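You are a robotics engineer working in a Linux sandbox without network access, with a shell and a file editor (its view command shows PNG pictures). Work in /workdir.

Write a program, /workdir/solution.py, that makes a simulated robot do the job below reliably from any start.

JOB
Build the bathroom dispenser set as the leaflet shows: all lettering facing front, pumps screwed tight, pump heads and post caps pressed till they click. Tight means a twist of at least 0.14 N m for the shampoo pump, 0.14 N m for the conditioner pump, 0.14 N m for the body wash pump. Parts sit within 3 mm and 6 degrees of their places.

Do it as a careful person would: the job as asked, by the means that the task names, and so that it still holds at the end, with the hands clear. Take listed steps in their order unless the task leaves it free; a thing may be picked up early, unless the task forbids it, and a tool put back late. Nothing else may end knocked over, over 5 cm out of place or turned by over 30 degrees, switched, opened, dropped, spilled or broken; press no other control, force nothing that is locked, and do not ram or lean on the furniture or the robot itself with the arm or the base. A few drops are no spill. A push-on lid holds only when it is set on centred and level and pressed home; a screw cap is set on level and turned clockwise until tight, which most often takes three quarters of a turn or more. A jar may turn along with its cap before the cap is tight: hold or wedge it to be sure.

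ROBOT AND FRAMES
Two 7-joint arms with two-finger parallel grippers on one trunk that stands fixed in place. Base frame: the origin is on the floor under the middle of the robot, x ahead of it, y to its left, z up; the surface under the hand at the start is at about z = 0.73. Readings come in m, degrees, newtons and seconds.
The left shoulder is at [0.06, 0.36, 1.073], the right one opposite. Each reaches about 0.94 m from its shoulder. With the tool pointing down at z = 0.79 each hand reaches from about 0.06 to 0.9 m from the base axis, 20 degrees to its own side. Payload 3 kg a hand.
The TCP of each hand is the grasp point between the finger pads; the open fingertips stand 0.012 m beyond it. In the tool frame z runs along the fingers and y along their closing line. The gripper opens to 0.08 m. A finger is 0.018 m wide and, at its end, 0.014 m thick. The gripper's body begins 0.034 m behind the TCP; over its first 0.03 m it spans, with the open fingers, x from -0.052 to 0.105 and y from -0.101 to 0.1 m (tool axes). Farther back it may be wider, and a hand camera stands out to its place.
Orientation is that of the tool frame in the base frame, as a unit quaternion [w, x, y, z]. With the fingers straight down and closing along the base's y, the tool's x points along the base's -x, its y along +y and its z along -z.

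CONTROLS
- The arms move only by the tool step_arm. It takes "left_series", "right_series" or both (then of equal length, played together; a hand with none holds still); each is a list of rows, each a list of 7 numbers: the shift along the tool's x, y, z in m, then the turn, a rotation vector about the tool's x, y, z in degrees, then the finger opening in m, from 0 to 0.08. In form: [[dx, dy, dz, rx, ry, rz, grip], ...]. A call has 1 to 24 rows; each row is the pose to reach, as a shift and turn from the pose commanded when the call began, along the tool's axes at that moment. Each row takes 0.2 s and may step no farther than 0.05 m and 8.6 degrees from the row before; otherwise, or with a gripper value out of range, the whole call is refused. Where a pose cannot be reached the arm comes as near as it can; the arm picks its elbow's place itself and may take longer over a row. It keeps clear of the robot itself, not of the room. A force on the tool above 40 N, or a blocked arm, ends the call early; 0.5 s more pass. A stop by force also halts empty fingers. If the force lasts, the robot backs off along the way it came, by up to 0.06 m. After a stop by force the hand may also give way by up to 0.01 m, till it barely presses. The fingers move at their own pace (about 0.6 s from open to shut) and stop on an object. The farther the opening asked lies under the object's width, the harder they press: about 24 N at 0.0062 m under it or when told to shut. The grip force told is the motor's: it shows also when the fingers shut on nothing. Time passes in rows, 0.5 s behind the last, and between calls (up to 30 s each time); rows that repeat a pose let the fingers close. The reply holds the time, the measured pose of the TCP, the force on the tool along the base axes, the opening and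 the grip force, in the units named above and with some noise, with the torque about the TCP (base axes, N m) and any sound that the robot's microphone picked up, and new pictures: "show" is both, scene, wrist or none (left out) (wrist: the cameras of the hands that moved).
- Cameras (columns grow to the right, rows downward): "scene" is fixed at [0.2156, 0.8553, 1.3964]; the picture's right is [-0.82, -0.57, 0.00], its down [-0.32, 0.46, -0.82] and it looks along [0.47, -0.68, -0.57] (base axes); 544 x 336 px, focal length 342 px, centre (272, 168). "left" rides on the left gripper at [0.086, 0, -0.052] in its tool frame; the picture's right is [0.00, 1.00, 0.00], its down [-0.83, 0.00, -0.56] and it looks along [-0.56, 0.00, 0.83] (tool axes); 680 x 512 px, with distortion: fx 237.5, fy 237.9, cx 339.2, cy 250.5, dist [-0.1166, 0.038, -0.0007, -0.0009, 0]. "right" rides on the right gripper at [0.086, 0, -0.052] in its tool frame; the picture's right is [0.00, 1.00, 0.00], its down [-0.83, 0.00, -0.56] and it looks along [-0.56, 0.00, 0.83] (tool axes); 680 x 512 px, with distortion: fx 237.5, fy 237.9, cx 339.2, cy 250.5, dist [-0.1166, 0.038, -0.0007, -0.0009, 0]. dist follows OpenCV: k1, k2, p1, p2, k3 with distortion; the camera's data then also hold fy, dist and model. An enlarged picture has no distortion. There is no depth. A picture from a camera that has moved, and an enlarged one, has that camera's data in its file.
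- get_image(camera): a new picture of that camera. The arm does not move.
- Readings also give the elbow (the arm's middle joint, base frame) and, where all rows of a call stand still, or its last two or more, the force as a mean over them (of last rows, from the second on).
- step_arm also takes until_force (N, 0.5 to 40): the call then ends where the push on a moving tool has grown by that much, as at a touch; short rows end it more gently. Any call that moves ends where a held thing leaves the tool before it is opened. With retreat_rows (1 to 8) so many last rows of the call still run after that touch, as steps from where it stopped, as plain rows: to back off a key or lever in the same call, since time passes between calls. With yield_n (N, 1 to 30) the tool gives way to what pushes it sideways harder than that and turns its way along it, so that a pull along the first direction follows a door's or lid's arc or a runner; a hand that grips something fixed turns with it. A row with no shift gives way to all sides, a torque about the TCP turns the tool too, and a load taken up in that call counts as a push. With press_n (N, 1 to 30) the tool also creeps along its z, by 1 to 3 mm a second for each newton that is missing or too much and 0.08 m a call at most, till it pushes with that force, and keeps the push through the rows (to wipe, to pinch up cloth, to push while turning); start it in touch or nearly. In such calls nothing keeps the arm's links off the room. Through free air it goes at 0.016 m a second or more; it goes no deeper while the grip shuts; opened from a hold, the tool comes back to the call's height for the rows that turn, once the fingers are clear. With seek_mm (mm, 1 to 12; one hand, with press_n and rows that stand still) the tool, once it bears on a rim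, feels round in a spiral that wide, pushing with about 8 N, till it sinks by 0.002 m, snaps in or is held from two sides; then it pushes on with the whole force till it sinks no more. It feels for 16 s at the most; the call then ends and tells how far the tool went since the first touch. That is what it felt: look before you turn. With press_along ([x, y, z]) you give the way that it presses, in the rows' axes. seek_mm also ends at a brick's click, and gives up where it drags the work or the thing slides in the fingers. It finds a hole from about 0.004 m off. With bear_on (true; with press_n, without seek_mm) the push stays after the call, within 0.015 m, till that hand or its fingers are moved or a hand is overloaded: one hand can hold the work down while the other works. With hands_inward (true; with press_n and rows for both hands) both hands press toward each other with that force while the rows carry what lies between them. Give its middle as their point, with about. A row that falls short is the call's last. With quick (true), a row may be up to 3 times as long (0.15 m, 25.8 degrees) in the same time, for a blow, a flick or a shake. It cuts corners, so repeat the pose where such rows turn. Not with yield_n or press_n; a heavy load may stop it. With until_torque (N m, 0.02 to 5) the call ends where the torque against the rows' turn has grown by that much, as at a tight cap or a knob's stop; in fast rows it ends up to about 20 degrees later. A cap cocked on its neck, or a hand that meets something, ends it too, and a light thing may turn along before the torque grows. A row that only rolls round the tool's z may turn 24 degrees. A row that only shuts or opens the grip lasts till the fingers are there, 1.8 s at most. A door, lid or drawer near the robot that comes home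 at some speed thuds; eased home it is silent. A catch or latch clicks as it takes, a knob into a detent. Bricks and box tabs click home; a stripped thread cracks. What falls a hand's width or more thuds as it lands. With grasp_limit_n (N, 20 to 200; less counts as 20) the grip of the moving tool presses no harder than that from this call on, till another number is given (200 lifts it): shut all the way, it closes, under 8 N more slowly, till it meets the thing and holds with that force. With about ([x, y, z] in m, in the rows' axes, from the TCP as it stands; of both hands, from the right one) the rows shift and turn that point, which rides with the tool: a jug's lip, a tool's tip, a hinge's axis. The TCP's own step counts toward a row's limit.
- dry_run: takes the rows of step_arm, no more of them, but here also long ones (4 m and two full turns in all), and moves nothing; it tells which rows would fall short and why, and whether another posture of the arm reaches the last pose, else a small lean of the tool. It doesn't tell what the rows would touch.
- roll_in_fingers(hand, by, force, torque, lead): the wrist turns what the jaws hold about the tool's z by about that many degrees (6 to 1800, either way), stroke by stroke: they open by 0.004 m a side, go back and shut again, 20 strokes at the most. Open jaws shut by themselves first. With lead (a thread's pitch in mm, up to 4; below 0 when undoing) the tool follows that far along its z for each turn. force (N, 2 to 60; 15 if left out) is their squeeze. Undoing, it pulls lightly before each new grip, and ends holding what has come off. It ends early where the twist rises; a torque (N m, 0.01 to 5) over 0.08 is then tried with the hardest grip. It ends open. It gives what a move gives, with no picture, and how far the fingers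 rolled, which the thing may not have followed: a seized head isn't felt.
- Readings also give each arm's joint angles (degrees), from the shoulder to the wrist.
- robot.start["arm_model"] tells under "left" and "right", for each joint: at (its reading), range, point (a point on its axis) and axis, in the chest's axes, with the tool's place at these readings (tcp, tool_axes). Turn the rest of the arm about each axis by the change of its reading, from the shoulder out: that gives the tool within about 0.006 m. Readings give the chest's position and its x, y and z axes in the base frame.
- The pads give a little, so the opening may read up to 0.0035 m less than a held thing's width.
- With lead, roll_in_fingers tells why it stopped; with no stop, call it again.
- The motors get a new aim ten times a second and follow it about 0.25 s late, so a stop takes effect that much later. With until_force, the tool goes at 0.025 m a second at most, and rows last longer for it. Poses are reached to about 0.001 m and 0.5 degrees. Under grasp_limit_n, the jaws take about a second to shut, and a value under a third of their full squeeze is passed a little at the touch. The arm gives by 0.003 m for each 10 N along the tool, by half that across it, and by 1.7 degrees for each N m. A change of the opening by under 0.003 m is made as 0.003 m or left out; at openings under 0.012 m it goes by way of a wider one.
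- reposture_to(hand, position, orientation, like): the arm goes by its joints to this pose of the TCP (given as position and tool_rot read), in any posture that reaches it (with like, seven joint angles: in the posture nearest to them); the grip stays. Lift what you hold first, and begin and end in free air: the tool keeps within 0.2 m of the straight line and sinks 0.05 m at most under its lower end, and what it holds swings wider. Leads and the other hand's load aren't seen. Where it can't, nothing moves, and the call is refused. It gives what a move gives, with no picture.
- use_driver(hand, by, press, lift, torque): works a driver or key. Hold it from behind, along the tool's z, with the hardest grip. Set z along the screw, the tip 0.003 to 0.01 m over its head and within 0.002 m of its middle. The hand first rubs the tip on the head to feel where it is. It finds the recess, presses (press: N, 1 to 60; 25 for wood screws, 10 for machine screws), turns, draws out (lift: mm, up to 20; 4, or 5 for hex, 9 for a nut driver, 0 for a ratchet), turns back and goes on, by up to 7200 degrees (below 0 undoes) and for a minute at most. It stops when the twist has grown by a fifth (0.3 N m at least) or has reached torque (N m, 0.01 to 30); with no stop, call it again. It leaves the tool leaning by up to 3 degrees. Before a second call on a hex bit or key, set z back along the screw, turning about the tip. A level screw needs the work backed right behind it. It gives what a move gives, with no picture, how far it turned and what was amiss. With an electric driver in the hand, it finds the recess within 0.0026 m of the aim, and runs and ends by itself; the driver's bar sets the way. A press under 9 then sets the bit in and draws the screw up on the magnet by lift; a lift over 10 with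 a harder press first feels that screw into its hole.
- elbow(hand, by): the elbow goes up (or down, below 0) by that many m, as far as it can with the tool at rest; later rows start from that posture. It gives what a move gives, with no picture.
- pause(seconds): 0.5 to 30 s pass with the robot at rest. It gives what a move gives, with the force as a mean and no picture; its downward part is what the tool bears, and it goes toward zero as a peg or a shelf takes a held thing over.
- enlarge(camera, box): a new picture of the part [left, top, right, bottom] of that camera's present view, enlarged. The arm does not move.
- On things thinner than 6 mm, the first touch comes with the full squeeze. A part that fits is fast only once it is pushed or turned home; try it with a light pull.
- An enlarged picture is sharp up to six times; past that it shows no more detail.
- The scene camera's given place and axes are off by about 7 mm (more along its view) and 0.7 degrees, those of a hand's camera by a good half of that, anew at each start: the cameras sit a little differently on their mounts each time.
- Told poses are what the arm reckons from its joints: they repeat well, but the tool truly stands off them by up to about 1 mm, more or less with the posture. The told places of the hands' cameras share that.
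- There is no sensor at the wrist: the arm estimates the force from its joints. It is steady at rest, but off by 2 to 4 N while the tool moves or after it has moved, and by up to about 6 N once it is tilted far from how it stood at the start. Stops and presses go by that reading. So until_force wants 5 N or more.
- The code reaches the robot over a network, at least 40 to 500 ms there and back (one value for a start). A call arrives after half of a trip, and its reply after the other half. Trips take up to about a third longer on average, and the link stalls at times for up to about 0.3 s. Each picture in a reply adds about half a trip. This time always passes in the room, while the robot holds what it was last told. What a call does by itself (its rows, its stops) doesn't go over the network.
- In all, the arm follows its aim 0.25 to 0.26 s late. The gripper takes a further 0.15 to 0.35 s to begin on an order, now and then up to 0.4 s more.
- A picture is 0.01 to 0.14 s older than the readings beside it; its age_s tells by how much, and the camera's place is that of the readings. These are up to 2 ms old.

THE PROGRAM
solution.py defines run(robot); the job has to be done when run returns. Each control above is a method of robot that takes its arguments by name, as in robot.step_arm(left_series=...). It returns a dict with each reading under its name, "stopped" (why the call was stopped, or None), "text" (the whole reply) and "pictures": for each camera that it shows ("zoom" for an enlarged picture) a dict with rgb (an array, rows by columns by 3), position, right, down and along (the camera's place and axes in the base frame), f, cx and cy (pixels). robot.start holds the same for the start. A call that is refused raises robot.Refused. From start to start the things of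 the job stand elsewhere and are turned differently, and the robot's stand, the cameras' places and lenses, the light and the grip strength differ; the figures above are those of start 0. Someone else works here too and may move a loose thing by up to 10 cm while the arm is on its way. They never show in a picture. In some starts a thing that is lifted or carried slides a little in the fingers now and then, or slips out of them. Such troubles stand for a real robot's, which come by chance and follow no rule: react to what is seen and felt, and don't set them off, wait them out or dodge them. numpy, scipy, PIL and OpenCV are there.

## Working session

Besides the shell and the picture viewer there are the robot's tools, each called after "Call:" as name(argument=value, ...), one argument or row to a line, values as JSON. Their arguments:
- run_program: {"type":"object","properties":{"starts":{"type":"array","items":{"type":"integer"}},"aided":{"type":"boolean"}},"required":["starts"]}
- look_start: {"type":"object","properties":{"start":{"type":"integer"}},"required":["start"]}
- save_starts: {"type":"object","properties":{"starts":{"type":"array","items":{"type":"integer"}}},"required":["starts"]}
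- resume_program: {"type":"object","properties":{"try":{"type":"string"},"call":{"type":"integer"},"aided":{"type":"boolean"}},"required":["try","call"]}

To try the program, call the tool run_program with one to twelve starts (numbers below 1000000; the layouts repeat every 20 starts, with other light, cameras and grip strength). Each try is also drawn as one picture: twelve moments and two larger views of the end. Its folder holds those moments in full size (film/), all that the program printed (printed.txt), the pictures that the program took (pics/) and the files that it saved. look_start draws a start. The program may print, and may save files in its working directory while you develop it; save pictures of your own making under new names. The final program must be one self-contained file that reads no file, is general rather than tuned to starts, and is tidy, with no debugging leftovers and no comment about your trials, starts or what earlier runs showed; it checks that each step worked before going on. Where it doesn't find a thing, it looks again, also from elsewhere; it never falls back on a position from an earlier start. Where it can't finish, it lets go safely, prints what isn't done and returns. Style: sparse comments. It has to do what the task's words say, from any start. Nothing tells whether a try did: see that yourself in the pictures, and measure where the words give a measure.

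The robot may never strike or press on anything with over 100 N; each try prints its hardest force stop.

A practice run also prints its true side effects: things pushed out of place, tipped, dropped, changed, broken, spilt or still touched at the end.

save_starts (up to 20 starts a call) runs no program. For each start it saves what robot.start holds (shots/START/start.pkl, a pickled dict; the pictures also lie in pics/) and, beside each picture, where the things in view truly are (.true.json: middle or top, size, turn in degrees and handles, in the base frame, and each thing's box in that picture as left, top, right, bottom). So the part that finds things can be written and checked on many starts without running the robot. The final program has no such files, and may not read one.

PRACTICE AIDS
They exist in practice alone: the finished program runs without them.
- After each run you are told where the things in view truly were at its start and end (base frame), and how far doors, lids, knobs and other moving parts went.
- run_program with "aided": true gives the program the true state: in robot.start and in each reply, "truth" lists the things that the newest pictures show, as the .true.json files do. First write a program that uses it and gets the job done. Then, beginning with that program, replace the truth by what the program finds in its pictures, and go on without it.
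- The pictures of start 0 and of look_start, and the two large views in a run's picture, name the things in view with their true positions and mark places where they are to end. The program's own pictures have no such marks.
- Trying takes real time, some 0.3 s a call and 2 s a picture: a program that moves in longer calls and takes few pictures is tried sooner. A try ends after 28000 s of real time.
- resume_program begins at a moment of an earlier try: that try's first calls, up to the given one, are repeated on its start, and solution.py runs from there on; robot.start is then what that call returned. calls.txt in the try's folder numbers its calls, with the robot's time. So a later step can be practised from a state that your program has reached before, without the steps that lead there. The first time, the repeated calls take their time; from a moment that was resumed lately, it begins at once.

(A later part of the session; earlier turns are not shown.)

```bash
cd /workdir/dev; cat p4_scene.py
```

```text
# ---------------------------------------------------------------- the things of the job

# Tints against the table's: log red/green, log blue/green, their tolerance, least and most log brightness.
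TABLE, DARK, LIGHT = (0, 0, 0.05, -0.8, 0.5), (0.125, -0.07, 0.06, -4, -0.25), (0.135, -0.1, 0.075, -0.5, 2)
GOLD, WOOD = (0.27, -0.65, 0.3, -2, 2), (0.36, -0.45, 0.14, -1.5, 1)
BROWN, GREEN = (0.62, -0.45, 0.24, -4, -0.3), (-0.14, -0.38, 0.13, -2, 0.3)
SILVER, GLARE = (0.125, -0.07, 0.08, -0.1, 2), (0.125, -0.07, 0.7)


@dataclasses.dataclass(eq=False)
class Grasp:
    dislike: float
    pose: np.ndarray
    width: float


def grasps(width, z, yaws=(0,), pitches=(0,), y=0.0, ahead=0.0, dislike=0.0, liked=0):
    """Tool poses in a part's frame; ahead is away from the camera's side, and a pitch above zero raises the camera."""
    return [Grasp(dislike + abs(pitch - liked) / 40, mm(0, y, z, yaw) @ mm(ahead, pitch=pitch) @ DOWN, width * MM)
            for pitch in pitches for yaw in yaws]


def flank_grasps(width, heights, pitches, out, dislike):
    """Grasps from any of four sides, this far out from the part's axis, with the camera to either end."""
    return [grasp for z in heights for way in (1, -1)
            for grasp in grasps(width, z, range(0, 360, 90), way * np.array(pitches), 0, way * out, dislike, way * pitches[0])]


# A way to lie: length, width and heights of a level area of the thing's colour,
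# the poses that it may have from under the middle of that area, and the doubt that it lies so.
Lie = collections.namedtuple('Lie', 'patch poses doubt', defaults=([np.eye(4)], 0.0))


def tumbled(pitches, gaps, rolls=(0,)):
    """Poses of a bottle that leans by these angles, its lowest edge by these gaps over the table."""
    return [mm(z=gap + 5.5 + 18.5 * np.sin(np.radians(pitch)) + 42.5 * abs(np.cos(np.radians(pitch))), pitch=pitch)
            @ mm(z=-48, yaw=roll) for pitch in pitches for gap in gaps for roll in rolls]


class Thing:
    """Lengths are in millimetres, angles in degrees; a symmetry of 0 means round."""
    lies = ()       # the ways it may lie on the table
    outline = 360   # symmetry of its outline
    symmetry = 360  # symmetry that its place allows
    draw = 10.0     # lift that takes it clear of where it is kept
    low = False     # whether it is carried just over the table
    depth = 0.0     # how far it goes into its place
    rim = None      # the last part of that way, which is a close fit, if not all of it
    snug = 0.0      # this near to where it rests it is past the rim
    proud = 0.0     # how far over its place it rests till it is pressed or screwed
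    drop = 0.0      # how far over its place it is let go
    aside = 0.0     # how far it is held aside so as not to hide the stand
    face = None     # its lettering: half width, y, lowest and highest z
    slots = ()      # where it keeps parts

    def __init__(self, name, colour, goal=None, host=None):
        self.name, self.colour, self.goal, self.host = name, colour, goal, host
        self.pose, self.rack, self.fronts, self.tries = None, None, [0], collections.Counter()
        self.seated = self.done = False

    def solid(self):
        return self.shape, self.pose

    def is_at(self, T):
        return self.pose is not None and any(
            apart(self.pose, P)[0] < 5 * MM and apart(self.pose, P)[1] < 12 for P in twins(T, self.outline))


class Stand(Thing):
    shape, lies, draw, low = STAND, [Lie((240, 100, 5))], 15.0, True
    grasps = (grasps(57.6, 32, (0, 180), (15, 22), y=16.3) + grasps(57.6, 32, (0, 180), y=16.3, ahead=24, dislike=1.0)
              + grasps(57.6, 32, (0, 180), y=16.3, ahead=38, dislike=1.5))


class Bottle(Thing):
    shape, outline, face = BOTTLE, 90, (10, -24, 46, 78)
    draw, low, depth, snug, aside = 24.0, True, 23.0, 11.0, 70.0
    lies = [Lie((46, 46, 70, 17)), Lie((92, 44, 44), tumbled((66, 78, 90, 102), (0, 11)), 0.2),
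            Lie((92, 44, 70), tumbled((54, 66, 78, 90, 102), (0, 20, 35)), 0.25),
            Lie((46, 46, 70), tumbled((0, 14, 28, 42), (0, 14, 30), (0, 45)), 0.3)]
    grasps = (grasps(23.1, 110, (0, 180)) + grasps(23.1, 110, (90, 270, 45, 135, 225, 315), dislike=0.1)
              + grasps(23.1, 112, range(0, 360, 30), (-15, 15, -30, 30))
              + flank_grasps(48, (74,), (45, 35, 55), 10, 1.4) + flank_grasps(48, (50, 74, 22), (90, 72, 108), 10, 0.0)
              + flank_grasps(23.1, (110,), (90, 72, 108, 55, 125), 2, 0.3)
              + flank_grasps(48, (50, 80, 16), (90, 72, 108, 55, 125), 20, 0.5))


class Bar(Thing):
    shape, outline, symmetry, depth, snug, drop, aside = BAR, 180, 180, 25.5, 12.0, 4.0, 110.0
    lies = [Lie((240, 40, 17), [mm(z=12)]), Lie((240, 40, 5), doubt=0.05)]
    grasps = grasps(40, 7) + grasps(40, 9, pitches=(-15, 15)) + grasps(40, 13.3, dislike=0.5)


class Cap(Thing):
    shape, lies, outline, symmetry, depth, snug, proud = CAP, [Lie((16, 16, 5))], 0, 0, 11.5, 5.0, 1.5
    grasps = grasps(18, 16) + grasps(18, 17, (0, 10), (-10, 10, -20, 20, -30, 35), dislike=0.3)


class Pump(Thing):
    shape, outline, symmetry, draw, depth, rim, snug, proud = PUMP, 0, 0, 100.0, 97.0, 13.0, 3.5, 6.0
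    grasps = grasps(31, 15)


class Head(Thing):
    shape, lies, depth, snug, proud = HEAD, [Lie((22, 22, 17))], 10.5, 2.0, 6.5
    grasps = (grasps(24, 17, (90,)) + grasps(24, 17, (62, 118, 270, 242, 298), dislike=0.15)
              + grasps(47.8, 17, (0, 180), (0, -20, 20), y=-11.9, dislike=0.5)
              + grasps(24, 18, (90, 270, 62, 118, 242, 298), (-10, 10, -20, 20, -30, 35), dislike=0.3))


class Plate(Thing):
    shape, outline, draw, depth, snug, face = PLATE, 180, 25.0, 7.3, 3.6, (18, -2, 12, 24)
    top = np.array([(x, 0, 27.5) for x in range(-20, 21, 2)]) * MM
    grasps = [Grasp(abs(pitch + 26) / 15, mm(0, 0, 23.3, 90, pitch) @ mm(z=12) @ DOWN, 50 * MM)
              for pitch in (-26, -23, -30, -20, -34)]


class PumpRack(Thing):
    shape, lies, outline = PUMP_RACK, [Lie((190, 44, 5, 96))], 180
    slots = [mm(58.3 * k, 0, 100) for k in (-1, 0, 1)]
    tops = np.array([(11 * np.cos(a), 11 * np.sin(a), 16) for a in np.arange(0, 6.2, 0.2)]) * MM


class PlateRack(Thing):
    shape, lies, outline = PLATE_RACK, [Lie((230, 34, 5))], 180
    slots = [mm(82 * k, 0, 4) for k in (-1, 0, 1)]
    tops = Plate.top


class BarRest(Thing):
    shape = BAR_REST


def turns(period, step):
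    return np.arange(0, period, step) if period else [0]


def twins(T, symmetry):
    """The poses that are the same as T to a thing of this symmetry."""
    return [T @ mm(yaw=a) for a in range(0, 360, symmetry or 20)]


# ---------------------------------------------------------------- finding them

def tint(rgb):
    log = np.log(rgb + 6.0)
    return np.stack([log[..., 0] - log[..., 1], log[..., 2] - log[..., 1], log.mean(-1)], -1)


def tints(view, P):
    rgb = sample(view.tone, view.project(P))
    return np.where(rgb.min(-1, keepdims=True) > 242, GLARE, tint(rgb) - view.lens.table)


def is_colour(t, colour):
    a, b, tolerance, low, high = colour
    return (np.hypot(t[..., 0] - a, t[..., 1] - b) < tolerance) & (t[..., 2] > low) & (t[..., 2] < high)


def table_tint(views, level):
    """The tint of the table, the bluest large surface ahead of the robot."""
    P = np.array([(x, y, level) for x in np.arange(0.45, 0.85, 0.01) for y in np.arange(-0.4, 0.4, 0.01)])
    t = np.concatenate([tint(sample(v.tone, v.project(P[v.shows(P)]))) for v in views])
    blue = t[:, 1] - t[:, 0]
    return np.median(t[np.abs(blue - np.percentile(blue, 85)) < 0.05], 0)


def nearest(views, point, count=3):
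    showing = [view for view in views if view.shows(point[None], 25)[0]]
    return sorted(showing, key=lambda view: np.linalg.norm(view.eye() - point))[:count]


def face_points(face, T):
    half, y, low, high = face
    return apply(T, np.array([[(x, y, z) for x in np.arange(-half, half + 1)] for z in np.arange(low, high + 1)]) * MM)


def faces(eye, face, T, others):
    """How squarely the face shows from eye; 0 where it is hidden."""
    P = face_points(face, T)[::4, ::4].reshape(-1, 3)
    if any(shape.hides(apply(inv(O), P), apply(inv(O), eye)).any() for shape, O in others):
        return 0.0
    return max(0.0, unit(eye - P.mean(0)) @ -T[:3, 1])


def lettering(view, face, T):
    """Contrast of fine detail on the face."""
    tone = np.log(sample(view.tone, view.project(face_points(face, T))).mean(-1) + 14)
    return (ndimage.gaussian_filter(tone, 0.8) - ndimage.gaussian_filter(tone, 2.5))[3:-3, 3:-3].std()


def overhang(view, place):
    """How far (mm) the top of the plate at this place stands to the rear, at the end where that is most.
    None if nothing there stands out from the dark stand."""
    ys, found = np.arange(-9, 11, 0.1), []
    for end in (-1, 1):
        P = np.array([[(end * x, y, 28) for x in range(13, 22)] for y in ys]) * MM
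        t = tint(sample(view.tone, view.project(apply(place, P))).mean(1))
        t -= np.median(t[-15:], 0)
        contrast = np.linalg.norm(np.c_[t[:, :2], np.maximum(t[:, 2], 0) / 2], axis=1)
        level = np.percentile(contrast, 85)
        if level < 0.25:
            return None
        found.append(ys[contrast > 0.6 * level].max() - 2)
    return max(found, key=abs)


class Plan:
    """The table from above, cell by cell, as the survey pictures show it."""
    CELL, CORNER, SIZE = 3 * MM, np.array([0.22, -0.75]), (300, 510)

    def __init__(self, views, level):
        self.views, self.level, self._layers, self.known = views, level, {}, []
        self.cells = np.stack(np.meshgrid(*map(np.arange, self.SIZE), indexing='ij'), -1) * self.CELL + self.CORNER
        self.unexplained = [np.ones(v.size[::-1], np.uint8) for v in views]
        self.open = np.ones(self.SIZE, bool)

    def inside(self, T, length, width):
        Q = (self.cells - T[:2, 3]) @ rot(EZ * np.radians(yaw_of(T)))[:2, :2]
        return (np.abs(Q) < np.array([length, width]) * MM / 2).all(-1)

    def explain(self, shape, T):
        """Leaves the pixels of a known thing out of later searches."""
        self.known.append((shape, T))
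        for view, mask in zip(self.views, self.unexplained):
            for hull in shape.hulls:
                P = apply(T, hull + 2.5 * MM * np.sign(hull - hull.mean(0)))
                if apply(inv(view.pose()), P)[:, 2].min() > 0.02:
                    cv2.fillConvexPoly(mask, cv2.convexHull(np.int32(view.project(P).round())), 0)

    def share(self, height, colour, other=False, anywhere=False):
        """For each cell, the share of the views that show the colour (or any other) at this height over it."""
        if height not in self._layers:
            P = np.c_[self.cells.reshape(-1, 2), np.full(np.prod(self.SIZE), self.level + height * MM)]
            seen = [(v, np.int32(np.nonzero(v.shows(P, hand=False))[0])) for v in self.views]
            self._layers[height] = [(i, np.int16(v.project(P[i]).round()), np.float32(tints(v, P[i]))) for v, i in seen]
        votes, count = np.zeros((2, np.prod(self.SIZE)), np.float32)
        for (i, uv, t), mask in zip(self._layers[height], self.unexplained):
            free = mask[uv[:, 1], uv[:, 0]] | anywhere
            votes[i] += free * (is_colour(t, colour) != other)
            count[i] += free
        return (votes / np.maximum(count, 1.2)).reshape(self.SIZE)

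    def peaks(self, image, template, radius, yaws, keep):
        """Where template(x, y) fits the image best: (score, x, y, yaw)."""
        ticks = np.arange(-int(radius * MM / self.CELL), int(radius * MM / self.CELL) + 1) * self.CELL / MM
        u, v = np.meshgrid(ticks, ticks, indexing='ij')
        scores = []
        for a in np.radians(yaws):
            kernel = np.float32(template(u * np.cos(a) + v * np.sin(a), v * np.cos(a) - u * np.sin(a)))
            scores.append(cv2.filter2D(np.float32(image), -1, kernel / kernel[kernel > 0].sum()))
        best, turn = np.max(scores, 0), np.argmax(scores, 0)
        found = []
        while len(found) < keep and best.max() > 0.25:
            i = np.unravel_index(best.argmax(), best.shape)
            found.append((best[i], *(self.cells[i] / MM), yaws[turn[i]]))
            best[np.linalg.norm(self.cells - self.cells[i], axis=-1) < 1.5 * radius * MM] = 0
        return found

    def find_table(self):
        """The middle of the table's top and its size."""
        blobs, _ = ndimage.label(ndimage.binary_opening(self.share(0, TABLE) > 0.2, iterations=3))
        top = self.cells[blobs == 1 + np.bincount(blobs.ravel())[1:].argmax()]
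        middle, size, angle = cv2.minAreaRect((top / MM).astype(np.float32))
        return mm(*middle, self.level / MM, wrap(angle, 90)), np.array(size if abs(wrap(angle, 180)) < 45 else size[::-1])

    def find_leaflet(self):
        """The foot of the leaflet, by the piece of the table that it covers, or None."""
        def template(x, y):
            inner, outer = (abs(x) < 210) & (y > 0) & (y < 130), (abs(x) < 235) & (y > -25) & (y < 130)
            return inner - 1.5 * (outer & ~inner)

        covered = (self.share(0, TABLE) <= 0.2) & self.open
        for score, x, y, yaw in self.peaks(covered, template, 270, np.arange(-110, -69), 1):
            if score > 0.6:
                return mm(x, y, self.level / MM, yaw)
        return None

    def settle(self, shape, poses, span, fallen):
        """The best fit near the poses, level unless the thing has fallen, and the share of its outline that shows."""
        views = nearest(self.views, apply(poses[0], shape.bounds[0]), 3 + fallen)
        if not views:
            return None, -1.0
        if not fallen:
            T = search(shape, poses, views, span, 2, self.known)[0][1]
            return fit(shape, T, views, reach=(3, 2, 1.5), others=self.known)
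        return max((fit(shape, T, views, (1, 1, 0.01, 0.3, 0.3, 1), (7, 5, 4, 3, 3, 2, 1.5), self.known)
                    for _, T in search(shape, poses, views[:3], 2 * span, 4, self.known, 6)), key=lambda pair: pair[1])

    def find(self, thing):
        """The thing's pose by its colour and outline, or None."""
        best = (1.0, None)
        for (length, width, *heights), postures, doubt in thing.lies:
            long, fallen = length > width, len(postures) > 1
            image = self.open * self.share(heights[0], thing.colour, anywhere=fallen)
            for height in heights:
                image *= self.share(height, TABLE, True, fallen) ** 2

            def template(x, y):
                return (np.maximum(abs(x / length), abs(y / width)) if long else np.hypot(x, y) / length) < 0.5

            for score, x, y, yaw in self.peaks(image, template, 0.6 * length, turns(180 * long, 4), 2 if fallen else 7):
                period, swing = 360 if fallen else thing.outline, 2 if length > 100 else 5
                yaws = [yaw + a + d * swing for a in turns(period, 180) for d in range(-3, 4)] if long else turns(period, 20 if fallen else 9)
                if score - doubt + 0.9 > best[0]:
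                    poses = [mm(x, y, self.level / MM, a) @ P for a in yaws for P in postures]
                    T, share = self.settle(thing.shape, poses, 6 + length / 16, fallen)
                    note('cand', thing, T, score, share, doubt)
                    best = max(best, (score + share - doubt, T), key=lambda pair: pair[0])
        return best[1]

    def find_in(self, rack):
        """Poses and tints of what stands in a rack's slots, fronts taken to face the robot."""
        T = min(twins(rack.pose, 180), key=lambda T: -T[0, 1])
        poses = [T @ slot for slot in rack.slots]
        return [(P, np.median(np.concatenate([tints(v, apply(P, rack.tops)) for v in nearest(self.views, P[:3, 3])]), 0))
                for P in poses]
```

```bash
cd /workdir/dev; cat p5_bench.py
```

```text
# ---------------------------------------------------------------- the bench: what is where, and how to get there

CLOSE = (2, 1.5, 1, 0.7, 0.5)


class Bench:
    ROOM = 20 * MM

    def __init__(self, robot):
        self.robot, self.level = robot, 0.73
        self.arms = [Arm(robot, 'right'), Arm(robot, 'left')]
        self.stand = Stand('stand', DARK)
        names, xs = ('shampoo', 'conditioner', 'body wash'), (-PITCH, 0, PITCH)
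        self.bottles = [Bottle(f'{n} bottle', c, mm(x, POCKET_Y, SEAT))
                        for n, c, x in zip(names, (BROWN, GREEN, LIGHT), xs)]
        self.bar = Bar('lock bar', LIGHT, mm(0, POCKET_Y, POST_TOP))
        self.caps = [Cap(f'{n} post cap', DARK, mm(x, POCKET_Y, CAP_SEAT))
                     for n, x in (('left', -POST_X), ('right', POST_X))]
        self.pumps = [Pump(f'{n} pump', c, mm(x, POCKET_Y, PUMP_SEAT), host)
                      for n, c, x, host in zip(names, (GOLD, DARK, SILVER), xs, self.bottles)]
        self.heads = [Head(f'{n} pump head', c, mm(x, POCKET_Y, HEAD_SEAT), host)
                      for n, c, x, host in zip(names, (GOLD, DARK, SILVER), xs, self.pumps)]
        self.plates = [Plate(f'{n} name plate', c, mm(x, SLOT_Y, SEAT))
                       for n, c, x in zip(names, (BROWN, GREEN, LIGHT), xs)]
        self.plates[1].drop = 5.7
        self.pump_rack, self.plate_rack = PumpRack('pump rack', WOOD), PlateRack('plate rack', WOOD)
        self.bar_rest = BarRest('rest', WOOD)
        self.parts = [*self.bottles, self.bar, *self.caps, *self.pumps, *self.heads, *self.plates[::2], self.plates[1]]
        self.things = [self.pump_rack, self.stand, *self.bottles, self.plate_rack, self.bar, *self.heads, *self.caps,
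                       *self.pumps, *self.plates, self.bar_rest]
        self.table = self.table_size = self.leaflet = None
        self.fixtures, self.views, self.surveys, self.stale = [], [], 0, True

    # ---- room

    def solids(self, *but):
        held = [arm.load for arm in self.arms]
        return self.fixtures + [t.solid() for t in self.things if t.pose is not None and t not in (*but, *held)]

    def gaps(self, balls, T, solids, most=ROOM):
        return np.array([shape.gap(balls, inv(O) @ T, most) for shape, O in solids])

    def is_free(self, arm, T, gap):
        return arm.slack(T) > 0 and self.gaps(arm.balls(), T, self.solids()).min() > gap

    def on_table(self, P, margin):
        return (np.abs(apply(inv(self.table), P))[..., :2] < self.table_size * MM / 2 - margin).all()

    def move_stand(self, T):
        """Notes a new pose of the stand and of what is on it."""
        for part in self.parts:
            if part.seated:
                part.pose = T @ inv(self.stand.pose) @ part.pose
        self.stand.pose = T

    def ceiling(self):
        """A height over all loose things, wherever they may have been moved."""
        tops = [apply(T, shape.corners())[:, 2].max() for shape, T in self.solids()[len(self.fixtures):]]
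        return max([self.level + 0.14] + tops) + 0.012

    def route(self, arm, start, goal, balls, solids, floor, care=0.7):
        """The lowest way from start to goal that keeps clear and crosses above floor, as poses to pass, or None.
        The last three are its way down from that height. Near the ends it keeps the share care of their clearance."""
        ends = [(care * self.gaps(balls, T, solids, 0.03) - 1.5 * MM, T[:2, 3]) for T in (start, goal)]
        widening = 0.2 * care * (np.arange(len(solids)) > 0)

        def clear(T):
            needs = [gaps + widening * np.linalg.norm(T[:2, 3] - place) for gaps, place in ends]
            return (self.gaps(balls, T, solids) >= np.minimum(np.minimum(*needs), 0.75 * self.ROOM)).all()

        def above_floor(T):
            return raised(T, max(0, floor - apply(T, balls[:, :3])[:, 2].min()))

        for lift, out in itertools.product(np.arange(0, 0.3, 0.02), (0, 0.08)):
            a, d = start @ frame(-EZ * out), goal @ frame(-EZ * out)
            b, c = (raised(T, max(above_floor(a)[2, 3], above_floor(d)[2, 3]) + lift - T[2, 3]) for T in (a, d))
            middle, across = (b + c)[:3, 3] / 2, unit(np.cross(EZ, (c - b)[:3, 3]))
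            pivots = [c[:3, 3], b[:3, 3], middle - 0.05 * EX] if apart(b, c)[1] > 20 else []
            if arm.load and not floor and not out:
                pivots += [p for p in middle + np.outer((0.09, -0.09, 0.18, -0.18), across) if self.on_table(p, 0.07)]
            for turn in [[]] + [[frame(p, b[:3, :3]), frame(p, c[:3, :3])] for p in pivots]:
                vias = [arm.within_reach(T) for T in (a, b, *turn, c, above_floor(d), d)] + [goal]
                path = [T for p, q in zip([start] + vias, vias) for T in arm.line(p, q, 0.02, eased=False)]
                if all(arm.slack(T) > 0 for T in turn) and all(clear(T) for T in path[::-4] + path):
                    return vias
        return None

    def move(self, arm, goal, low=False):
        """Goes to goal over the top of all loose things, or low between them, and feels its way down."""
        floor, step = (0.0, 0.025) if low else (self.ceiling(), 0.045)
        routes = (self.route(arm, arm.aim, goal, arm.balls(), self.solids(), floor, care) for care in (0.7, 0.35, 0.1))
        vias = next(filter(None, routes), None)
        if vias is None:
            raise Trouble(f'no clear way for the {arm.side} arm')
        if vias[-3][2, 3] - goal[2, 3] < 0.01:
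            return arm.go(*vias, step=step)
        arm.go(*vias[:-2], step=step)
        if arm.feel(*vias[-2:], step=0.012, force=10):
            raise Trouble(f'the {arm.side} hand met something on its way down')

    def clearing(self, arm, T):
        """A pose over T where the arm has room to change its posture."""
        lift = self.ceiling() + 0.07 - apply(T, arm.balls()[:, :3])[:, 2].min()
        return arm.within_reach(raised(T, max(lift, 0)), 0.3)

    def come_out(self, arm):
        """Brings an elbow that has swung aside back; leaves a cramped place away from the shoulder first."""
        if arm.swung(90 if arm.load else 50) and not (arm.load and arm.load.low and not arm.elbow_out):
            outward = arm.within_reach(raised(arm.aim, 0.02), 0.32)
            if arm.elbow_out and self.is_free(arm, outward, 0.008):
                self.move(arm, outward, low=True)
            self.move(arm, self.clearing(arm, arm.aim))
            arm.unwind()

    def park(self, arm):
        if not arm.parked():
            self.come_out(arm)
            self.move(arm, arm.home)
            arm.unwind()

    def travel(self, arm, goal, low=False, then=None):
        """Parks the other arm and goes to goal, with the elbow swung out if the pose that comes then needs it."""
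        self.park(next(other for other in self.arms if other is not arm))
        self.come_out(arm)
        if then is not None and arm.cramped(then):
            self.move(arm, self.clearing(arm, goal))
            arm.reposture(arm.aim, ELBOW_OUT)
        self.move(arm, goal, low)

    def viewpoints(self, arm, point, distance, off):
        """Free poses from which the hand's camera sees the point."""
        poses = [arm.within_reach(arm.facing(point, distance, yaw, 0, off)) for yaw in range(0, 360, 15)]
        return [T for T in poses if arm.would_see(T, point) and self.is_free(arm, T, 0.75 * self.ROOM)]

    # ---- surveying

    def survey(self):
        """Pictures of the table from each hand, from other places than the last time."""
        stops = (500, 450), (720, 420), (720, 140), (500, 110), (420, 290)
        dx, dy, yaw = ((0, 0, 0), (-40, 50, 20), (-20, -50, -20))[self.surveys % 3]
        self.views, self.surveys = [], self.surveys + 1
        for arm in self.arms:
            arm.opening = 0.08
            for x, y in stops:
                self.travel(arm, arm.within_reach(mm(x + dx, arm.sign * (y + dy), 1090, arm.sign * yaw) @ DOWN))
                arm.unwind()
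                self.views.append(arm.look(box=[120, 0, 560, 330]))
            if arm.fingers is None:
                arm.lens.table = table_tint(self.views[-len(stops):], self.level)
                arm.sight_fingers()

    def look_round(self):
        """Surveys the table, up to three times while something is missing, and notes where each thing is."""
        for _ in range(3):
            self.survey()
            if all(arm.calibrated for arm in self.arms):
                self.find_stand()
            else:
                self.take_stock([self.pump_rack, self.stand])
                if self.stand.pose is None:
                    raise Trouble('the stand was not found')
                for arm in self.arms[::-1]:
                    self.calibrate(arm)
            self.take_stock([t for t in self.things if t.lies and not t.seated and t is not self.stand])
            if all(t.pose is not None for t in self.things if t.lies):
                break
        self.stale = False

    def find_stand(self):
        """Finds the stand, with what is on it, in the survey pictures."""
        whole, T = Shape(3).include(STAND, ZERO), self.stand.pose
        for part in self.parts:
            if part.seated:
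                whole.include(part.shape, part.goal[:3, 3])
        if T is None:
            T = self.plan([]).find(self.stand)
            if T is None:
                raise Trouble('the stand was not found')
        views, best = nearest(self.views, T[:3, 3], 4), (T, 0.0)
        for span, turns_tried, step in ((8, (-4, -2, 0, 2, 4), 2), (115, range(-60, 61, 4), 4)):
            guesses = [T @ mm(yaw=a + back) for a in turns_tried for back in (0, 180)[:1 + (self.stand.pose is None)]]
            fits = [fit(whole, G, views, reach=(4, 3, 2, 1.5)) for _, G in search(whole, guesses, views, span, step, keep=3)]
            best = max(best, *fits, key=lambda pair: pair[1])
            note('found', self.stand, *best)
            if best[1] > 0.75:
                break
        if best[1] < 0.55:
            if not any(part.seated for part in self.parts):
                self.stand.pose = None
            raise Trouble('the stand was not found')
        self.move_stand(best[0])

    def plan(self, sought):
        """The plan of the table's open part, less the things that are not sought."""
        plan = Plan(self.views, self.level)
        if self.table is None:
            self.table, self.table_size = plan.find_table()
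        plan.open = plan.inside(self.table @ mm(-35), *(self.table_size - (76, 6)))
        if self.leaflet is None:
            self.leaflet = plan.find_leaflet()
        if self.leaflet is not None:
            plan.open &= ~plan.inside(self.leaflet @ mm(0, 150), 432, 308)
        self.furnish()
        for solid in self.solids(*sought)[1:]:
            plan.explain(*solid)
        return plan

    def take_stock(self, things):
        """Finds these things in the survey pictures."""
        plan, moved = self.plan(things), []
        for thing in things:
            T = plan.find(thing)
            if T is not None and not thing.is_at(T):
                note('found', thing, T)
                moved += [thing, *self.note_move(plan, thing, T)]
            for item in (thing, *self.kept_in(thing)):
                if item.pose is not None:
                    plan.explain(*item.solid())
        for thing in moved:
            if thing.face:
                thing.fronts = list(range(0, 360, thing.outline))
                for view in self.views:
                    self.read_faces(thing, view)

    def furnish(self):
        """The table's top, which runs on into its neighbours, the wall behind it and the leaflet."""
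        length, width = self.table_size
        self.table[2, 3] = self.level
        self.fixtures = [(Shape(1000).box(0, 0, -40, 0, length, 3 * width), self.table),
                         (Shape(1000).box(length / 2 + 50, 0, 0, 900, 100, 3 * width), self.table)]
        if self.leaflet is not None:
            self.fixtures.append((LEAFLET, self.leaflet @ LEAFLET_LEAN))

    def kept_in(self, rack):
        return [part for part in self.parts if part.rack is rack and part.pose is not None]

    def note_move(self, plan, thing, T):
        """Notes the thing's pose and that of what comes with it. Returns the parts that are new."""
        old, thing.pose = thing.pose, T
        if thing is self.bar and self.bar_rest.pose is None:
            self.bar_rest.pose = raised(T, self.level - T[2, 3])
        if not thing.slots:
            return []
        if old is not None:
            thing.pose = min(twins(T, 180), key=lambda P: apart(P, old)[1])
            for part in self.kept_in(thing):
                part.pose = thing.pose @ inv(old) @ part.pose
            return []
        found, pumps = plan.find_in(thing), thing is self.pump_rack
        first = found.pop(np.argmax([t[0] - t[1] if pumps else t[0] for _, t in found]))
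        found.sort(key=lambda pair: pair[1][2 if pumps else 0])
        for part, (P, _) in zip(self.pumps if pumps else self.plates, [first] + found):
            part.pose, part.rack = P, thing
        return self.kept_in(thing)

    def calibrate(self, arm):
        """Works out how the hand's camera sits, from its fingers and three sides of the stand."""
        middle = apply(self.stand.pose, 0.03 * EZ)
        poses = self.viewpoints(arm, middle, 0.27, 15)
        views = []
        for roll in (-45, 45, 120):
            self.travel(arm, min(poses, key=lambda T: abs(arm.roll(T) - arm.sign * roll)))
            arm.unwind()
            views.append(arm.look(apply(self.stand.pose, STAND.corners(0.005))))
        T = search(STAND, [self.stand.pose @ mm(yaw=a + d) for a in (0, 180) for d in (-2, 0, 2)], views, 8, 2)[0][1]
        sight = Sight(STAND, T, views, (1, 1, 0.003, 0, 0, 1))
        refine([arm.fingers, sight], (4, 4, 3, 3, 2, 2, 1.5, 1, 0.7), arm.lens)
        sight.views = views + [v for v in self.views if v.lens is arm.lens]
        refine([arm.fingers, sight], (2, 1.5, 1.2, 0.8, 0.6, 0.5), arm.lens)
        note(f'calibrated {arm.side}', self.stand, sight.pose, sight.share, np.round(arm.lens.error * 1000, 1))
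        if sight.share < 0.4:
            raise Trouble('the stand does not look as expected')
        self.stand.pose, self.level, arm.calibrated = sight.pose, sight.pose[2, 3], True

    # ---- looking closely

    def sight(self, arm, thing, spread, spans, enough, least):
        """The thing's pose in a close picture, sought ever wider till enough of its outline shows, and the picture."""
        others, best = self.solids(thing)[1:], (None, 0.0, None)
        if arm.load:
            others.append((arm.load.shape, arm.pose @ arm.held))
        spread = np.array(spread) * (1, 1, 1, 1, 1, bool(thing.outline))
        for span in spans:
            T, view = thing.pose, arm.look(apply(thing.pose, thing.shape.corners((span + 2) * MM)))
            if span:
                step = min(3, 0.17 / thing.shape.bounds[1][0])
                count = round((7 + span / 4) / step) if thing.outline else 0
                guesses = [spun(T, k * step) for k in range(-count, count + 1)]
                T = search(thing.shape, guesses, [view], span, 1 + span / 40, others)[0][1]
            T, share = fit(thing.shape, T, [view], spread, CLOSE, others)
            note('sight', thing, T, share)
            if share > best[1] + 0.03:
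                best = T, share, view
            if best[1] > enough:
                break
        if best[1] < least:
            raise Trouble(f'the {thing.name} is not where it was')
        return best[::2]

    def locate(self, arm, thing):
        """Looks whether the thing is where it was, and notes its exact pose. Returns the picture."""
        thing.pose, view = self.sight(arm, thing, (1, 1, 4e-4, 0, 0, 1), (8, 24), 0.68, 0.42)
        return view

    def read_faces(self, thing, view):
        """Rules out blank faces as the thing's front; once one is left, turns the pose to it."""
        others = self.solids(thing)[1:]
        for yaw in list(thing.fronts):
            T = thing.pose @ mm(yaw=yaw)
            quality = faces(view.eye(), thing.face, T, others) * view.scale(T[:3, 3])
            if len(thing.fronts) > 1 and quality > 330 and view.shows(face_points(thing.face, T).reshape(-1, 3)).all():
                contrast = lettering(view, thing.face, T)
                note('face', thing, T, contrast, quality)
                if contrast > 0.035:
                    thing.fronts = [yaw]
                elif contrast < 0.018:
                    thing.fronts.remove(yaw)
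        if len(thing.fronts) == 1:
            thing.pose, thing.fronts = thing.pose @ mm(yaw=thing.fronts[0]), [0]

    def find_front(self, thing):
        """Looks round the thing till its lettered face is known."""
        been = []
        while len(thing.fronts) > 1:
            middle, others = apply(thing.pose, EZ * MM * np.mean(thing.face[2:])), self.solids(thing)[1:]

            def worth(option):
                arm, T = option
                seen = [faces(arm.eye(T), thing.face, thing.pose @ mm(yaw=yaw), others) for yaw in thing.fronts]
                return np.minimum(seen, 0.35).sum() - abs(arm.roll(T)) / 1e4 - apart(arm.aim, T)[0] / 20

            options = [(arm, T) for arm in self.arms for distance in (0.2, 0.28)
                       for T in self.viewpoints(arm, middle, distance, -10) if all(apart(T, B)[1] > 20 for B in been)]
            if not options or len(been) > 4:
                raise Trouble(f'the lettering of the {thing.name} was not seen')
            arm, T = max(options, key=worth)
            been.append(T)
            arm.opening = 0.08
            self.travel(arm, T)
            self.read_faces(thing, self.locate(arm, thing))
```

```bash
cd /workdir/dev; cat p6_plan.py; cat hook.py x10.py x16.py
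```

```text
# ---------------------------------------------------------------- planning

OPEN_TO_TAKE, OPEN_TO_LEAVE = 12 * MM, 8 * MM
Way = collections.namedtuple('Way', 'cost arm grasp start goal')


class Planner(Bench):
    def awkwardness(self, arm, part, T, grasp, lift, play, solids):
        """How near taking or leaving the part at T comes to a limit or a solid; infinite if it can't be done."""
        tool = T @ grasp.pose
        lifted = raised(tool, lift * MM)
        slack = min(arm.slack(tool), arm.slack(lifted))
        if slack < 0:
            return np.inf
        hand, gaps, hover = hand_skin(round(grasp.width + play, 3)), np.inf, arm.hover(tool)
        solids = [solid for solid in solids if not (part.drop and solid[0] is part.shape)] + [(part.shape, T)]
        for P in (tool, (tool + hover) / 2, hover, lifted):
            gaps = np.minimum(gaps, self.gaps(hand, P, solids, 5 * MM))
            if gaps.min() < 0.3 * MM:
                return np.inf
        return (np.maximum(1 - gaps / (4 * MM), 0) ** 2).sum() + 1.5 * max(1 - slack, 0) ** 2 + arm.cramped(tool)

    def easiest(self, arm, part, T, grasp, lift, play, solids):
        """The least awkward of the poses that are the same as T to the part, with its awkwardness."""
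        best, facing = (np.inf, T), 0.0 if part.symmetry else wrap(yaw_of(self.stand.pose) + 90)
        for P in sorted(twins(T, part.symmetry), key=lambda P: abs(wrap(closing_yaw(P @ grasp.pose) - facing))):
            best = min(best, (self.awkwardness(arm, part, P, grasp, lift, play, solids), P), key=lambda pair: pair[0])
            if best[0] < 0.1:
                break
        return best

    def choose(self, part, start, goal, solids=None, enough=0.0, takes=None):
        """The best way to bring the part from start to goal with one grasp; takes keeps what is known of start."""
        solids, takes = solids or self.solids(part), {} if takes is None else takes
        best = Way(np.inf, None, None, start, goal)
        arms = sorted(self.arms, key=lambda arm: arm.stretch(start @ DOWN))
        for grasp, arm in itertools.product(part.grasps, arms):
            dislike = grasp.dislike + 0.4 * part.tries[arm, grasp]
            if dislike + 0.05 < best.cost > enough and any(arm.slack(P @ grasp.pose) > 0 for P in twins(goal, part.symmetry)):
                if (arm, grasp) not in takes:
                    takes[arm, grasp] = self.easiest(arm, part, start, grasp, part.draw, OPEN_TO_TAKE, solids)
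                take, P = takes[arm, grasp]
                if dislike + take + 0.05 < best.cost:
                    leave, Q = self.easiest(arm, part, goal, grasp, part.depth + 12, OPEN_TO_LEAVE, solids)
                    best = min(best, Way(dislike + take + leave, arm, grasp, P, Q), key=lambda way: way.cost)
        return best

    def small_parts(self, but):
        """The loose parts that may be set aside for the sake of this one."""
        parts = self.caps + self.heads + (self.bottles if self.fallen(but) else [])
        return [t for t in parts if t is not but and t.pose is not None and not t.seated and not self.fallen(t)]

    def in_the_way(self, part):
        """The small parts to be set aside so that the hand gets at this one."""
        cost, small = self.choose(part, part.pose, part.pose, enough=2).cost, self.small_parts(part)
        way = self.choose(part, part.pose, part.pose, self.solids(part, *small), enough=0.5)
        if way.cost + 2.5 >= cost:
            return []
        alone, *beside = [self.awkwardness(way.arm, part, way.start, way.grasp, part.draw, OPEN_TO_TAKE, solids)
                          for solids in [[]] + [[t.solid()] for t in small]]
        return [t for t, awkward in zip(small, beside) if awkward > alone + 0.3]

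    def place_of(self, part, stand=None):
        """Where the part is to be let go."""
        T = (self.stand.pose if stand is None else stand) @ part.goal
        if part.host and part.host.seated:
            T[:2, 3] = part.host.pose[:2, 3]
        return raised(T, part.drop * MM)

    def rehearse(self, stand):
        """How awkward the whole job would be with the stand at this pose."""
        poses = {thing: thing.pose for thing in self.things if thing.pose is not None} | {self.stand: stand}
        total = 0.0
        for part in self.parts:
            goal = self.place_of(part, stand)
            start = poses.pop(part, goal)
            solids = self.fixtures + [(thing.shape, T) for thing, T in poses.items()]
            cost = np.inf
            for T in twins(start, part.outline) if part.face else [start]:
                if cost > 0.7:
                    cost = min(cost, self.choose(part, T, goal, solids, enough=0.7).cost)
            if cost > 2 and part.lies:
                solids = self.fixtures + [(thing.shape, T) for thing, T in poses.items() if thing not in self.small_parts(part)]
                cost = min(cost, 2 + sum(self.choose(part, T, T, solids, enough=0.7).cost for T in (start, goal)))
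            total, poses[part] = total + np.clip(cost - 0.7, 0, 10), stand @ part.goal
        return total

    def free_spots(self, thing, poses, margin):
        """How far the thing's footprint would be from all else at each pose; zero off the table."""
        others = [t for t in self.things if t is not thing and t.pose is not None]
        P = np.concatenate([apply(t.pose, t.shape.balls[:, :3]) for t in others])
        radii = np.concatenate([t.shape.balls[:, 3] for t in others])
        if self.leaflet is not None:
            foot = apply(self.leaflet, np.arange(-0.21, 0.211, 0.01)[:, None] * EX)
            P, radii = np.concatenate([P, foot]), np.concatenate([radii, np.full(len(foot), 0.01)])
        middle, half = thing.shape.bounds
        room = []
        for T in poses:
            beyond = np.maximum(np.abs(apply(inv(T), P) - middle) - half, 0)[:, :2]
            room.append(self.on_table(apply(T, thing.shape.corners()), margin) * (np.linalg.norm(beyond, axis=1) - radii).min())
        return np.array(room)

    def carrying_cost(self, T):
        """How awkward it is to bring the stand to T, and how high it has to be lifted for that."""
        way = self.choose(self.stand, self.stand.pose, T, enough=0.8)
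        if way.arm is None:
            return np.inf
        start, goal = (raised(P @ way.grasp.pose, self.stand.draw * MM) for P in (way.start, way.goal))
        balls = loaded_hand(way.grasp.width, STAND, inv(way.grasp.pose))
        vias = self.route(way.arm, start, goal, balls, self.solids(self.stand), 0.0)
        return np.inf if vias is None else way.cost + (max(P[2, 3] for P in vias) - start[2, 3]) * (30 + abs(way.grasp.pose[0, 3]) * 1e4)

    def spot_for_stand(self):
        """The cost of the best pose in which the stand faces the robot and both hands can work on it, and that pose."""
        here = self.stand.pose
        poses = [here] + [mm(x, y, self.level / MM, yaw) for x in range(440, 701, 20) for y in range(-160, 161, 20)
                          for yaw in range(-150, -29, 10)]
        room = self.free_spots(self.stand, poses, 0.02)
        costs = np.array([(wrap(yaw_of(T) + 90) / 50) ** 2 + ((T[0, 3] - 0.52) / 0.13) ** 2 + (T[1, 3] / 0.15) ** 2
                          + 2 * apart(T, here)[0] for T in poses]) + 3 * np.maximum(1 - room / 0.05, 0) ** 2
        costs[1:][room[1:] < 0.012] = np.inf
        costs[0] -= 1.0
        best, tried = (np.inf, here), []
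        for k in np.argsort(costs):
            T = poses[k]
            if costs[k] + 0.5 >= best[0] or len(tried) > (11 if best[0] < 10 else 24):
                break
            if all(apart(T, O)[0] > 0.035 or apart(T, O)[1] > 15 for O in tried):
                tried.append(T)
                cost = costs[k] + (self.carrying_cost(T) if k else 0.0)
                if cost + 0.3 < best[0]:
                    total = self.rehearse(T)
                    note('spot', self.stand, T, costs[k], room[k], cost - costs[k], total)
                    best = min(best, (cost + total, T), key=lambda pair: pair[0])
        return best

    def bottles_in_the_way(self):
        """The bottles to be set aside so that the stand can be turned, and the stand's spot."""
        poses = {bottle: bottle.pose for bottle in self.bottles if bottle.pose is not None}
        cost, spot = self.spot_for_stand()
        near = sorted(poses, key=lambda bottle: apart(bottle.pose, self.stand.pose)[0])
        aside = []
        for count, bottle in enumerate(near, 1):
            if cost < 4 or apart(bottle.pose, self.stand.pose)[0] > 0.25:
                break
            bottle.pose = None
            without = self.spot_for_stand()
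            if without[0] + 1.5 * (count - len(aside)) < cost:
                (cost, spot), aside = without, near[:count]
        for bottle, T in poses.items():
            bottle.pose = T
        return aside, spot

    def spots_between(self, part, goal, wished, away_from=()):
        """Free places on the table from which a hand gets to the part and to goal; the handiest and roomiest first."""
        def reached(A, B):
            return any(max(arm.stretch(A), arm.stretch(B)) < reach for arm in self.arms)

        def tool_at(T):
            return frame(apply(T, part.grasps[0].pose[:3, 3])) @ DOWN

        start, end = tool_at(part.pose), tool_at(goal)
        reach = max(0.69, *(min(arm.stretch(T) for arm in self.arms) + 0.001 for T in (start, end)))
        spots = [mm(x, y, self.level / MM) for x in range(400, 781, 20) for y in range(-420, 481, 30)]
        spots = [T for T in spots if reached(start, tool_at(T)) and reached(tool_at(T), end)
                 and all(apart(T, O)[0] > 0.21 for O in away_from)]
        room = self.free_spots(part, spots, 0.03)
        costs = [apart(T, part.pose)[0] + 2 * max(T[0, 3] - 0.62, 0) + 8 * max(wished - r, 0) for T, r in zip(spots, room)]
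        return [spots[k] for k in np.argsort(costs) if room[k] > 0.02][:15]

    def best_stop(self, part, spots, onward, posture=np.eye(4)):
        """The cost of the best pose at one of the spots, and that pose; onward gives the poses that may follow it."""
        solids, takes, best = self.solids(part), {}, (np.inf, None)
        plain = self.choose(part, part.pose, part.pose, solids, 0.3, takes).cost
        for spot in spots:
            if best[0] <= 1.5 + plain / 2 + self.fallen(part):
                break
            for yaw in turns(part.symmetry, 30):
                T = spot @ mm(yaw=yaw) @ posture
                if self.gaps(part.shape.balls, T, solids[1:]).min() < 0.01 or not self.on_table(apply(T, part.shape.corners()), 0.02):
                    continue
                cost = self.choose(part, part.pose, T, solids, 0.3, takes).cost
                if cost + 0.1 < best[0]:
                    known = {}
                    cost += min(self.choose(part, T, goal, solids, 0.3, known).cost for goal in onward(spot @ mm(yaw=yaw)))
                    best = min(best, (cost, T), key=lambda pair: pair[0])
        return best

    def stopover(self, part, goal, away_from=()):
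        """A free pose on the table by which the part can get to goal."""
        T = self.best_stop(part, self.spots_between(part, goal, 0.06, away_from), lambda _: [goal])[1]
        if T is None:
            raise Trouble(f'no way was found to bring the {part.name} to its place')
        return T

    def fallen(self, part):
        if part not in self.bottles or part.seated or part.pose is None:
            return False
        return tilt_of(part.pose) > 5 or part.pose[2, 3] > self.level + 4 * MM

    def righting(self, bottle):
        """Where to stand a fallen bottle up, or where to lay it first so that this can be done."""
        goal = self.place_of(bottle)
        spots = self.spots_between(bottle, goal, 0.12)
        cost, T = self.best_stop(bottle, spots, lambda _: [goal])
        if cost > 2.5:
            lying = max(twins(tumbled([90], [0])[0], 90), key=lambda P: P[2, :3] @ bottle.pose[2, :3])
            detour, P = self.best_stop(bottle, spots, lambda T: twins(T, 90), lying)
            T = P if detour + 0.7 < cost else T
        if T is None:
            raise Trouble(f'no way was found to stand the {bottle.name} up')
        return T

# ---- dev hooks
import pickle, time, os
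_n=[0]; _calls=[0]; TAG=['']; TRUTH={}; ROBOT=[None]; T0=time.process_time()
_look=Arm.look
def _look2(self,*a,**k):
    v=_look(self,*a,**k); _n[0]+=1
    v.name=f'v{_n[0]:03d}'
    pickle.dump(dict(pic=dict(v.pic_raw,rgb=None),tcp=v.tool[:3,3],opening=v.opening,mount=self.lens.mount,error=self.lens.error.copy(),table=self.lens.table,side=self.side,tag=TAG[0],call=_calls[0],joints=self.joints),open(v.name+'.pkl','wb'))
    return v
Arm.look=_look2
_vi=View.__init__
def _vi2(self,pic,*a,**k):
    _vi(self,pic,*a,**k); self.pic_raw={k:v for k,v in pic.items() if k!='rgb'}
View.__init__=_vi2
class Spy:
    def __init__(s,r): s.r=r; s.start=r.start; s.Refused=r.Refused; s.t=0; s.took(r.start); ROBOT[0]=s
    def took(s,r):
        s.t=r.get('time_s',s.t)
        if r.get('truth'):
            new=r['truth']; s.seen=new
            tcps=[np.array(r[k+'_position']) for k in('left','right') if k+'_position' in r]
            s.tcps=tcps or s.__dict__.get('tcps',[])
            for k,t in enumerate(new):
                key=t['name']+str(sum(q['name']==t['name'] for q in new[:k])) if t['name']!='post cap' or sum(q['name']=='post cap' for q in new)==2 else None
                old=TRUTH.get(key); TRUTH[key]=t; t['far']=min([np.linalg.norm(p-t['centre']) for p in s.tcps]+[1])>.075
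                if key and old and t['far'] and old['far']:
                    d=np.linalg.norm(np.array(t['centre'])-old['centre'])
                    if d>0.004 or abs(wrap(t['yaw']-old['yaw']))>6 or abs(t['tilt']-old['tilt'])>6: print(f"MOVED t{s.t:.0f} {t['name']} by {d*1000:.0f} {old['centre']} y{old['yaw']} -> {t['centre']} y{t['yaw']} tilt {t['tilt']}")
    def __getattr__(s,n):
        f=getattr(s.r,n)
        def g(**k):
            r=f(**k); _calls[0]+=1; s.took(r)
            extra={a:b for a,b in r.items() if a not in('text','pictures','truth','time_s','stopped') and not a.startswith(('left_','right_','chest')) and 'joints allow' not in a}
            extra={a:b for a,b in extra.items() if not a.startswith('stopped')}
            if n!='enlarge' and (r.get('stopped') or extra or n not in('step_arm','pause')): print(f'      #{_calls[0]} {n}',{a:b for a,b in k.items() if 'series' not in a and n!='reposture_to'},'stopped:',str(r.get('stopped')).split('; the commanded')[0].replace('the force on the tool changed by as much as was asked','touch'),extra)
            return r
        return g
def show(T): return f"({T[0,3]*1000:.1f} {T[1,3]*1000:.1f} {T[2,3]*1000:.1f} y{yaw_of(T):.1f} t{tilt_of(T):.1f})"
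def true_of(thing,T):
    name={'stand':'dispenser stand'}.get(thing.name,'post cap' if 'cap' in thing.name else thing.name)
    c=[t for t in ROBOT[0].__dict__.get('seen',[]) if t['name']==name]
    if not c: return ''
    m=apply(T,thing.shape.bounds[0]*(1,1,1)); t=min(c,key=lambda t:np.linalg.norm(np.array(t['centre'])-m))
    if name.endswith('head'): m=apply(T,np.array([0,-.0119,.0102]))
    d=(m-t['centre'])*1000
    return f" | err {d[0]:.1f} {d[1]:.1f} {d[2]:.1f} y{wrap(yaw_of(T)-t['yaw'],thing.outline or 1e-6):.1f} truetilt {t['tilt']}"
def note(what,thing=None,T=None,*more):
    if what=='HOLD':
        names={id(v):k for k,v in globals().items() if isinstance(v,Shape)}
        return pickle.dump(dict(name=thing.name,T=T,others=[(names[id(s)],O) for s,O in more[1] if id(s) in names],truth=ROBOT[0].__dict__.get('seen')),open(f'hold_{_n[0]}.pkl','wb'))
    print(f'  #{_calls[0]} v{_n[0]} t{ROBOT[0].t:.0f} c{time.process_time()-T0:.0f}',what,thing.name if thing else '',show(T) if T is not None else '',*[f'{m:.3f}' if isinstance(m,(float,np.floating)) else m for m in more],true_of(thing,T) if T is not None and what in('sight','found') or what.startswith('cal') else '',flush=True)
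def save_state(J,tag):
    S=dict(things={t.name:(t.pose,t.done,t.fronts,t.rack and t.rack.name,t.seated) for t in J.things},top={k:getattr(J,k) for k in('table','table_size','leaflet','level')},
      arms=[({k:v for k,v in a.__dict__.items() if k not in('robot','reply','lens','fingers','load','source','lost')},a.lens.__dict__,a.load and a.load.name) for a in J.arms],call=_calls[0])
    pickle.dump(S,open(f'state_{_calls[0]}.pkl','wb')); print(f'== state {_calls[0]} {tag}')
def load_state(robot,path):
    S=pickle.load(open(path,'rb')); arms=[]
    for d,l,load in S['arms']:
        a=Arm.__new__(Arm); a.__dict__.update(d); a.robot=robot; a.lens=Lens(l['mount']); a.lens.__dict__.update(l); a.fingers=True; a.calibrated=True; a.source=a.lost=None; a.elbow_out=d.get('elbow_out',False); a.home=mm(430,a.sign*540,1090)@DOWN; a.sounds=''; a.load=load; arms.append(a)
    it=iter(arms); init=Arm.__init__; new=Arm.__new__
    G=globals(); real=G['Arm']; G['Arm']=lambda r,s:next(it)
    J=Job(robot); G['Arm']=real
    for t in J.things:
        t.pose,t.done,t.fronts,*r=S['things'][t.name]; t.seated=r[1] if len(r)>1 else t.done; t.rack=next((q for q in J.things if r and q.name==r[0]),None)
    for a in arms: a.load=next((t for t in J.things if t.name==a.load),None)
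    J.__dict__.update(S['top']); J.furnish(); J.stale=False; J.surveys=1; _calls[0]=S['call']
    return J
_install=Job.install
def _install2(self,part):
    save_state(self,'before '+part.name); return _install(self,part)
Job.install=_install2
import builtins
_log=open('log.txt','w')
def print(*a,**k):
    builtins.print(*a,file=_log,flush=True)
    if str(a[0]).startswith(('Trouble','GAVE','NOT','MOVED','Not','Done')): builtins.print(f'#{_calls[0]}',*[str(x)[:150] for x in a])
def run(robot):
    robot=Spy(robot)
    J=robot.job=load_state(robot,RESUME) if RESUME else Job(robot)
    try: J.assemble() if RESUME else J.build()
    except (Trouble,robot.Refused) as t: print('GAVE UP',t); save_state(J,'gave up')
    J.finish()
    print('NOT PLACED',[p.name for p in J.parts if not p.done])
def run(robot):
    robot=Spy(robot)
    J=robot.job=load_state(robot,RESUME)
    try:
        for p in J.bottles+J.parts[-3:]:
            if not p.done: J.persist(J.install,p)
        save_state(J,'plates in')
        arm=min(J.arms,key=Arm.parked)
        for p,side in zip(J.plates*2,(1,-1,1,-1,1,-1)):
            print('LEAN IT',p.name,side)
            J.set_upright(arm,p,side,5.0)
            J.confirm(arm,p)
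    except (Trouble,robot.Refused) as t: print('GAVE UP',t); save_state(J,'gave up')
    J.finish()
```

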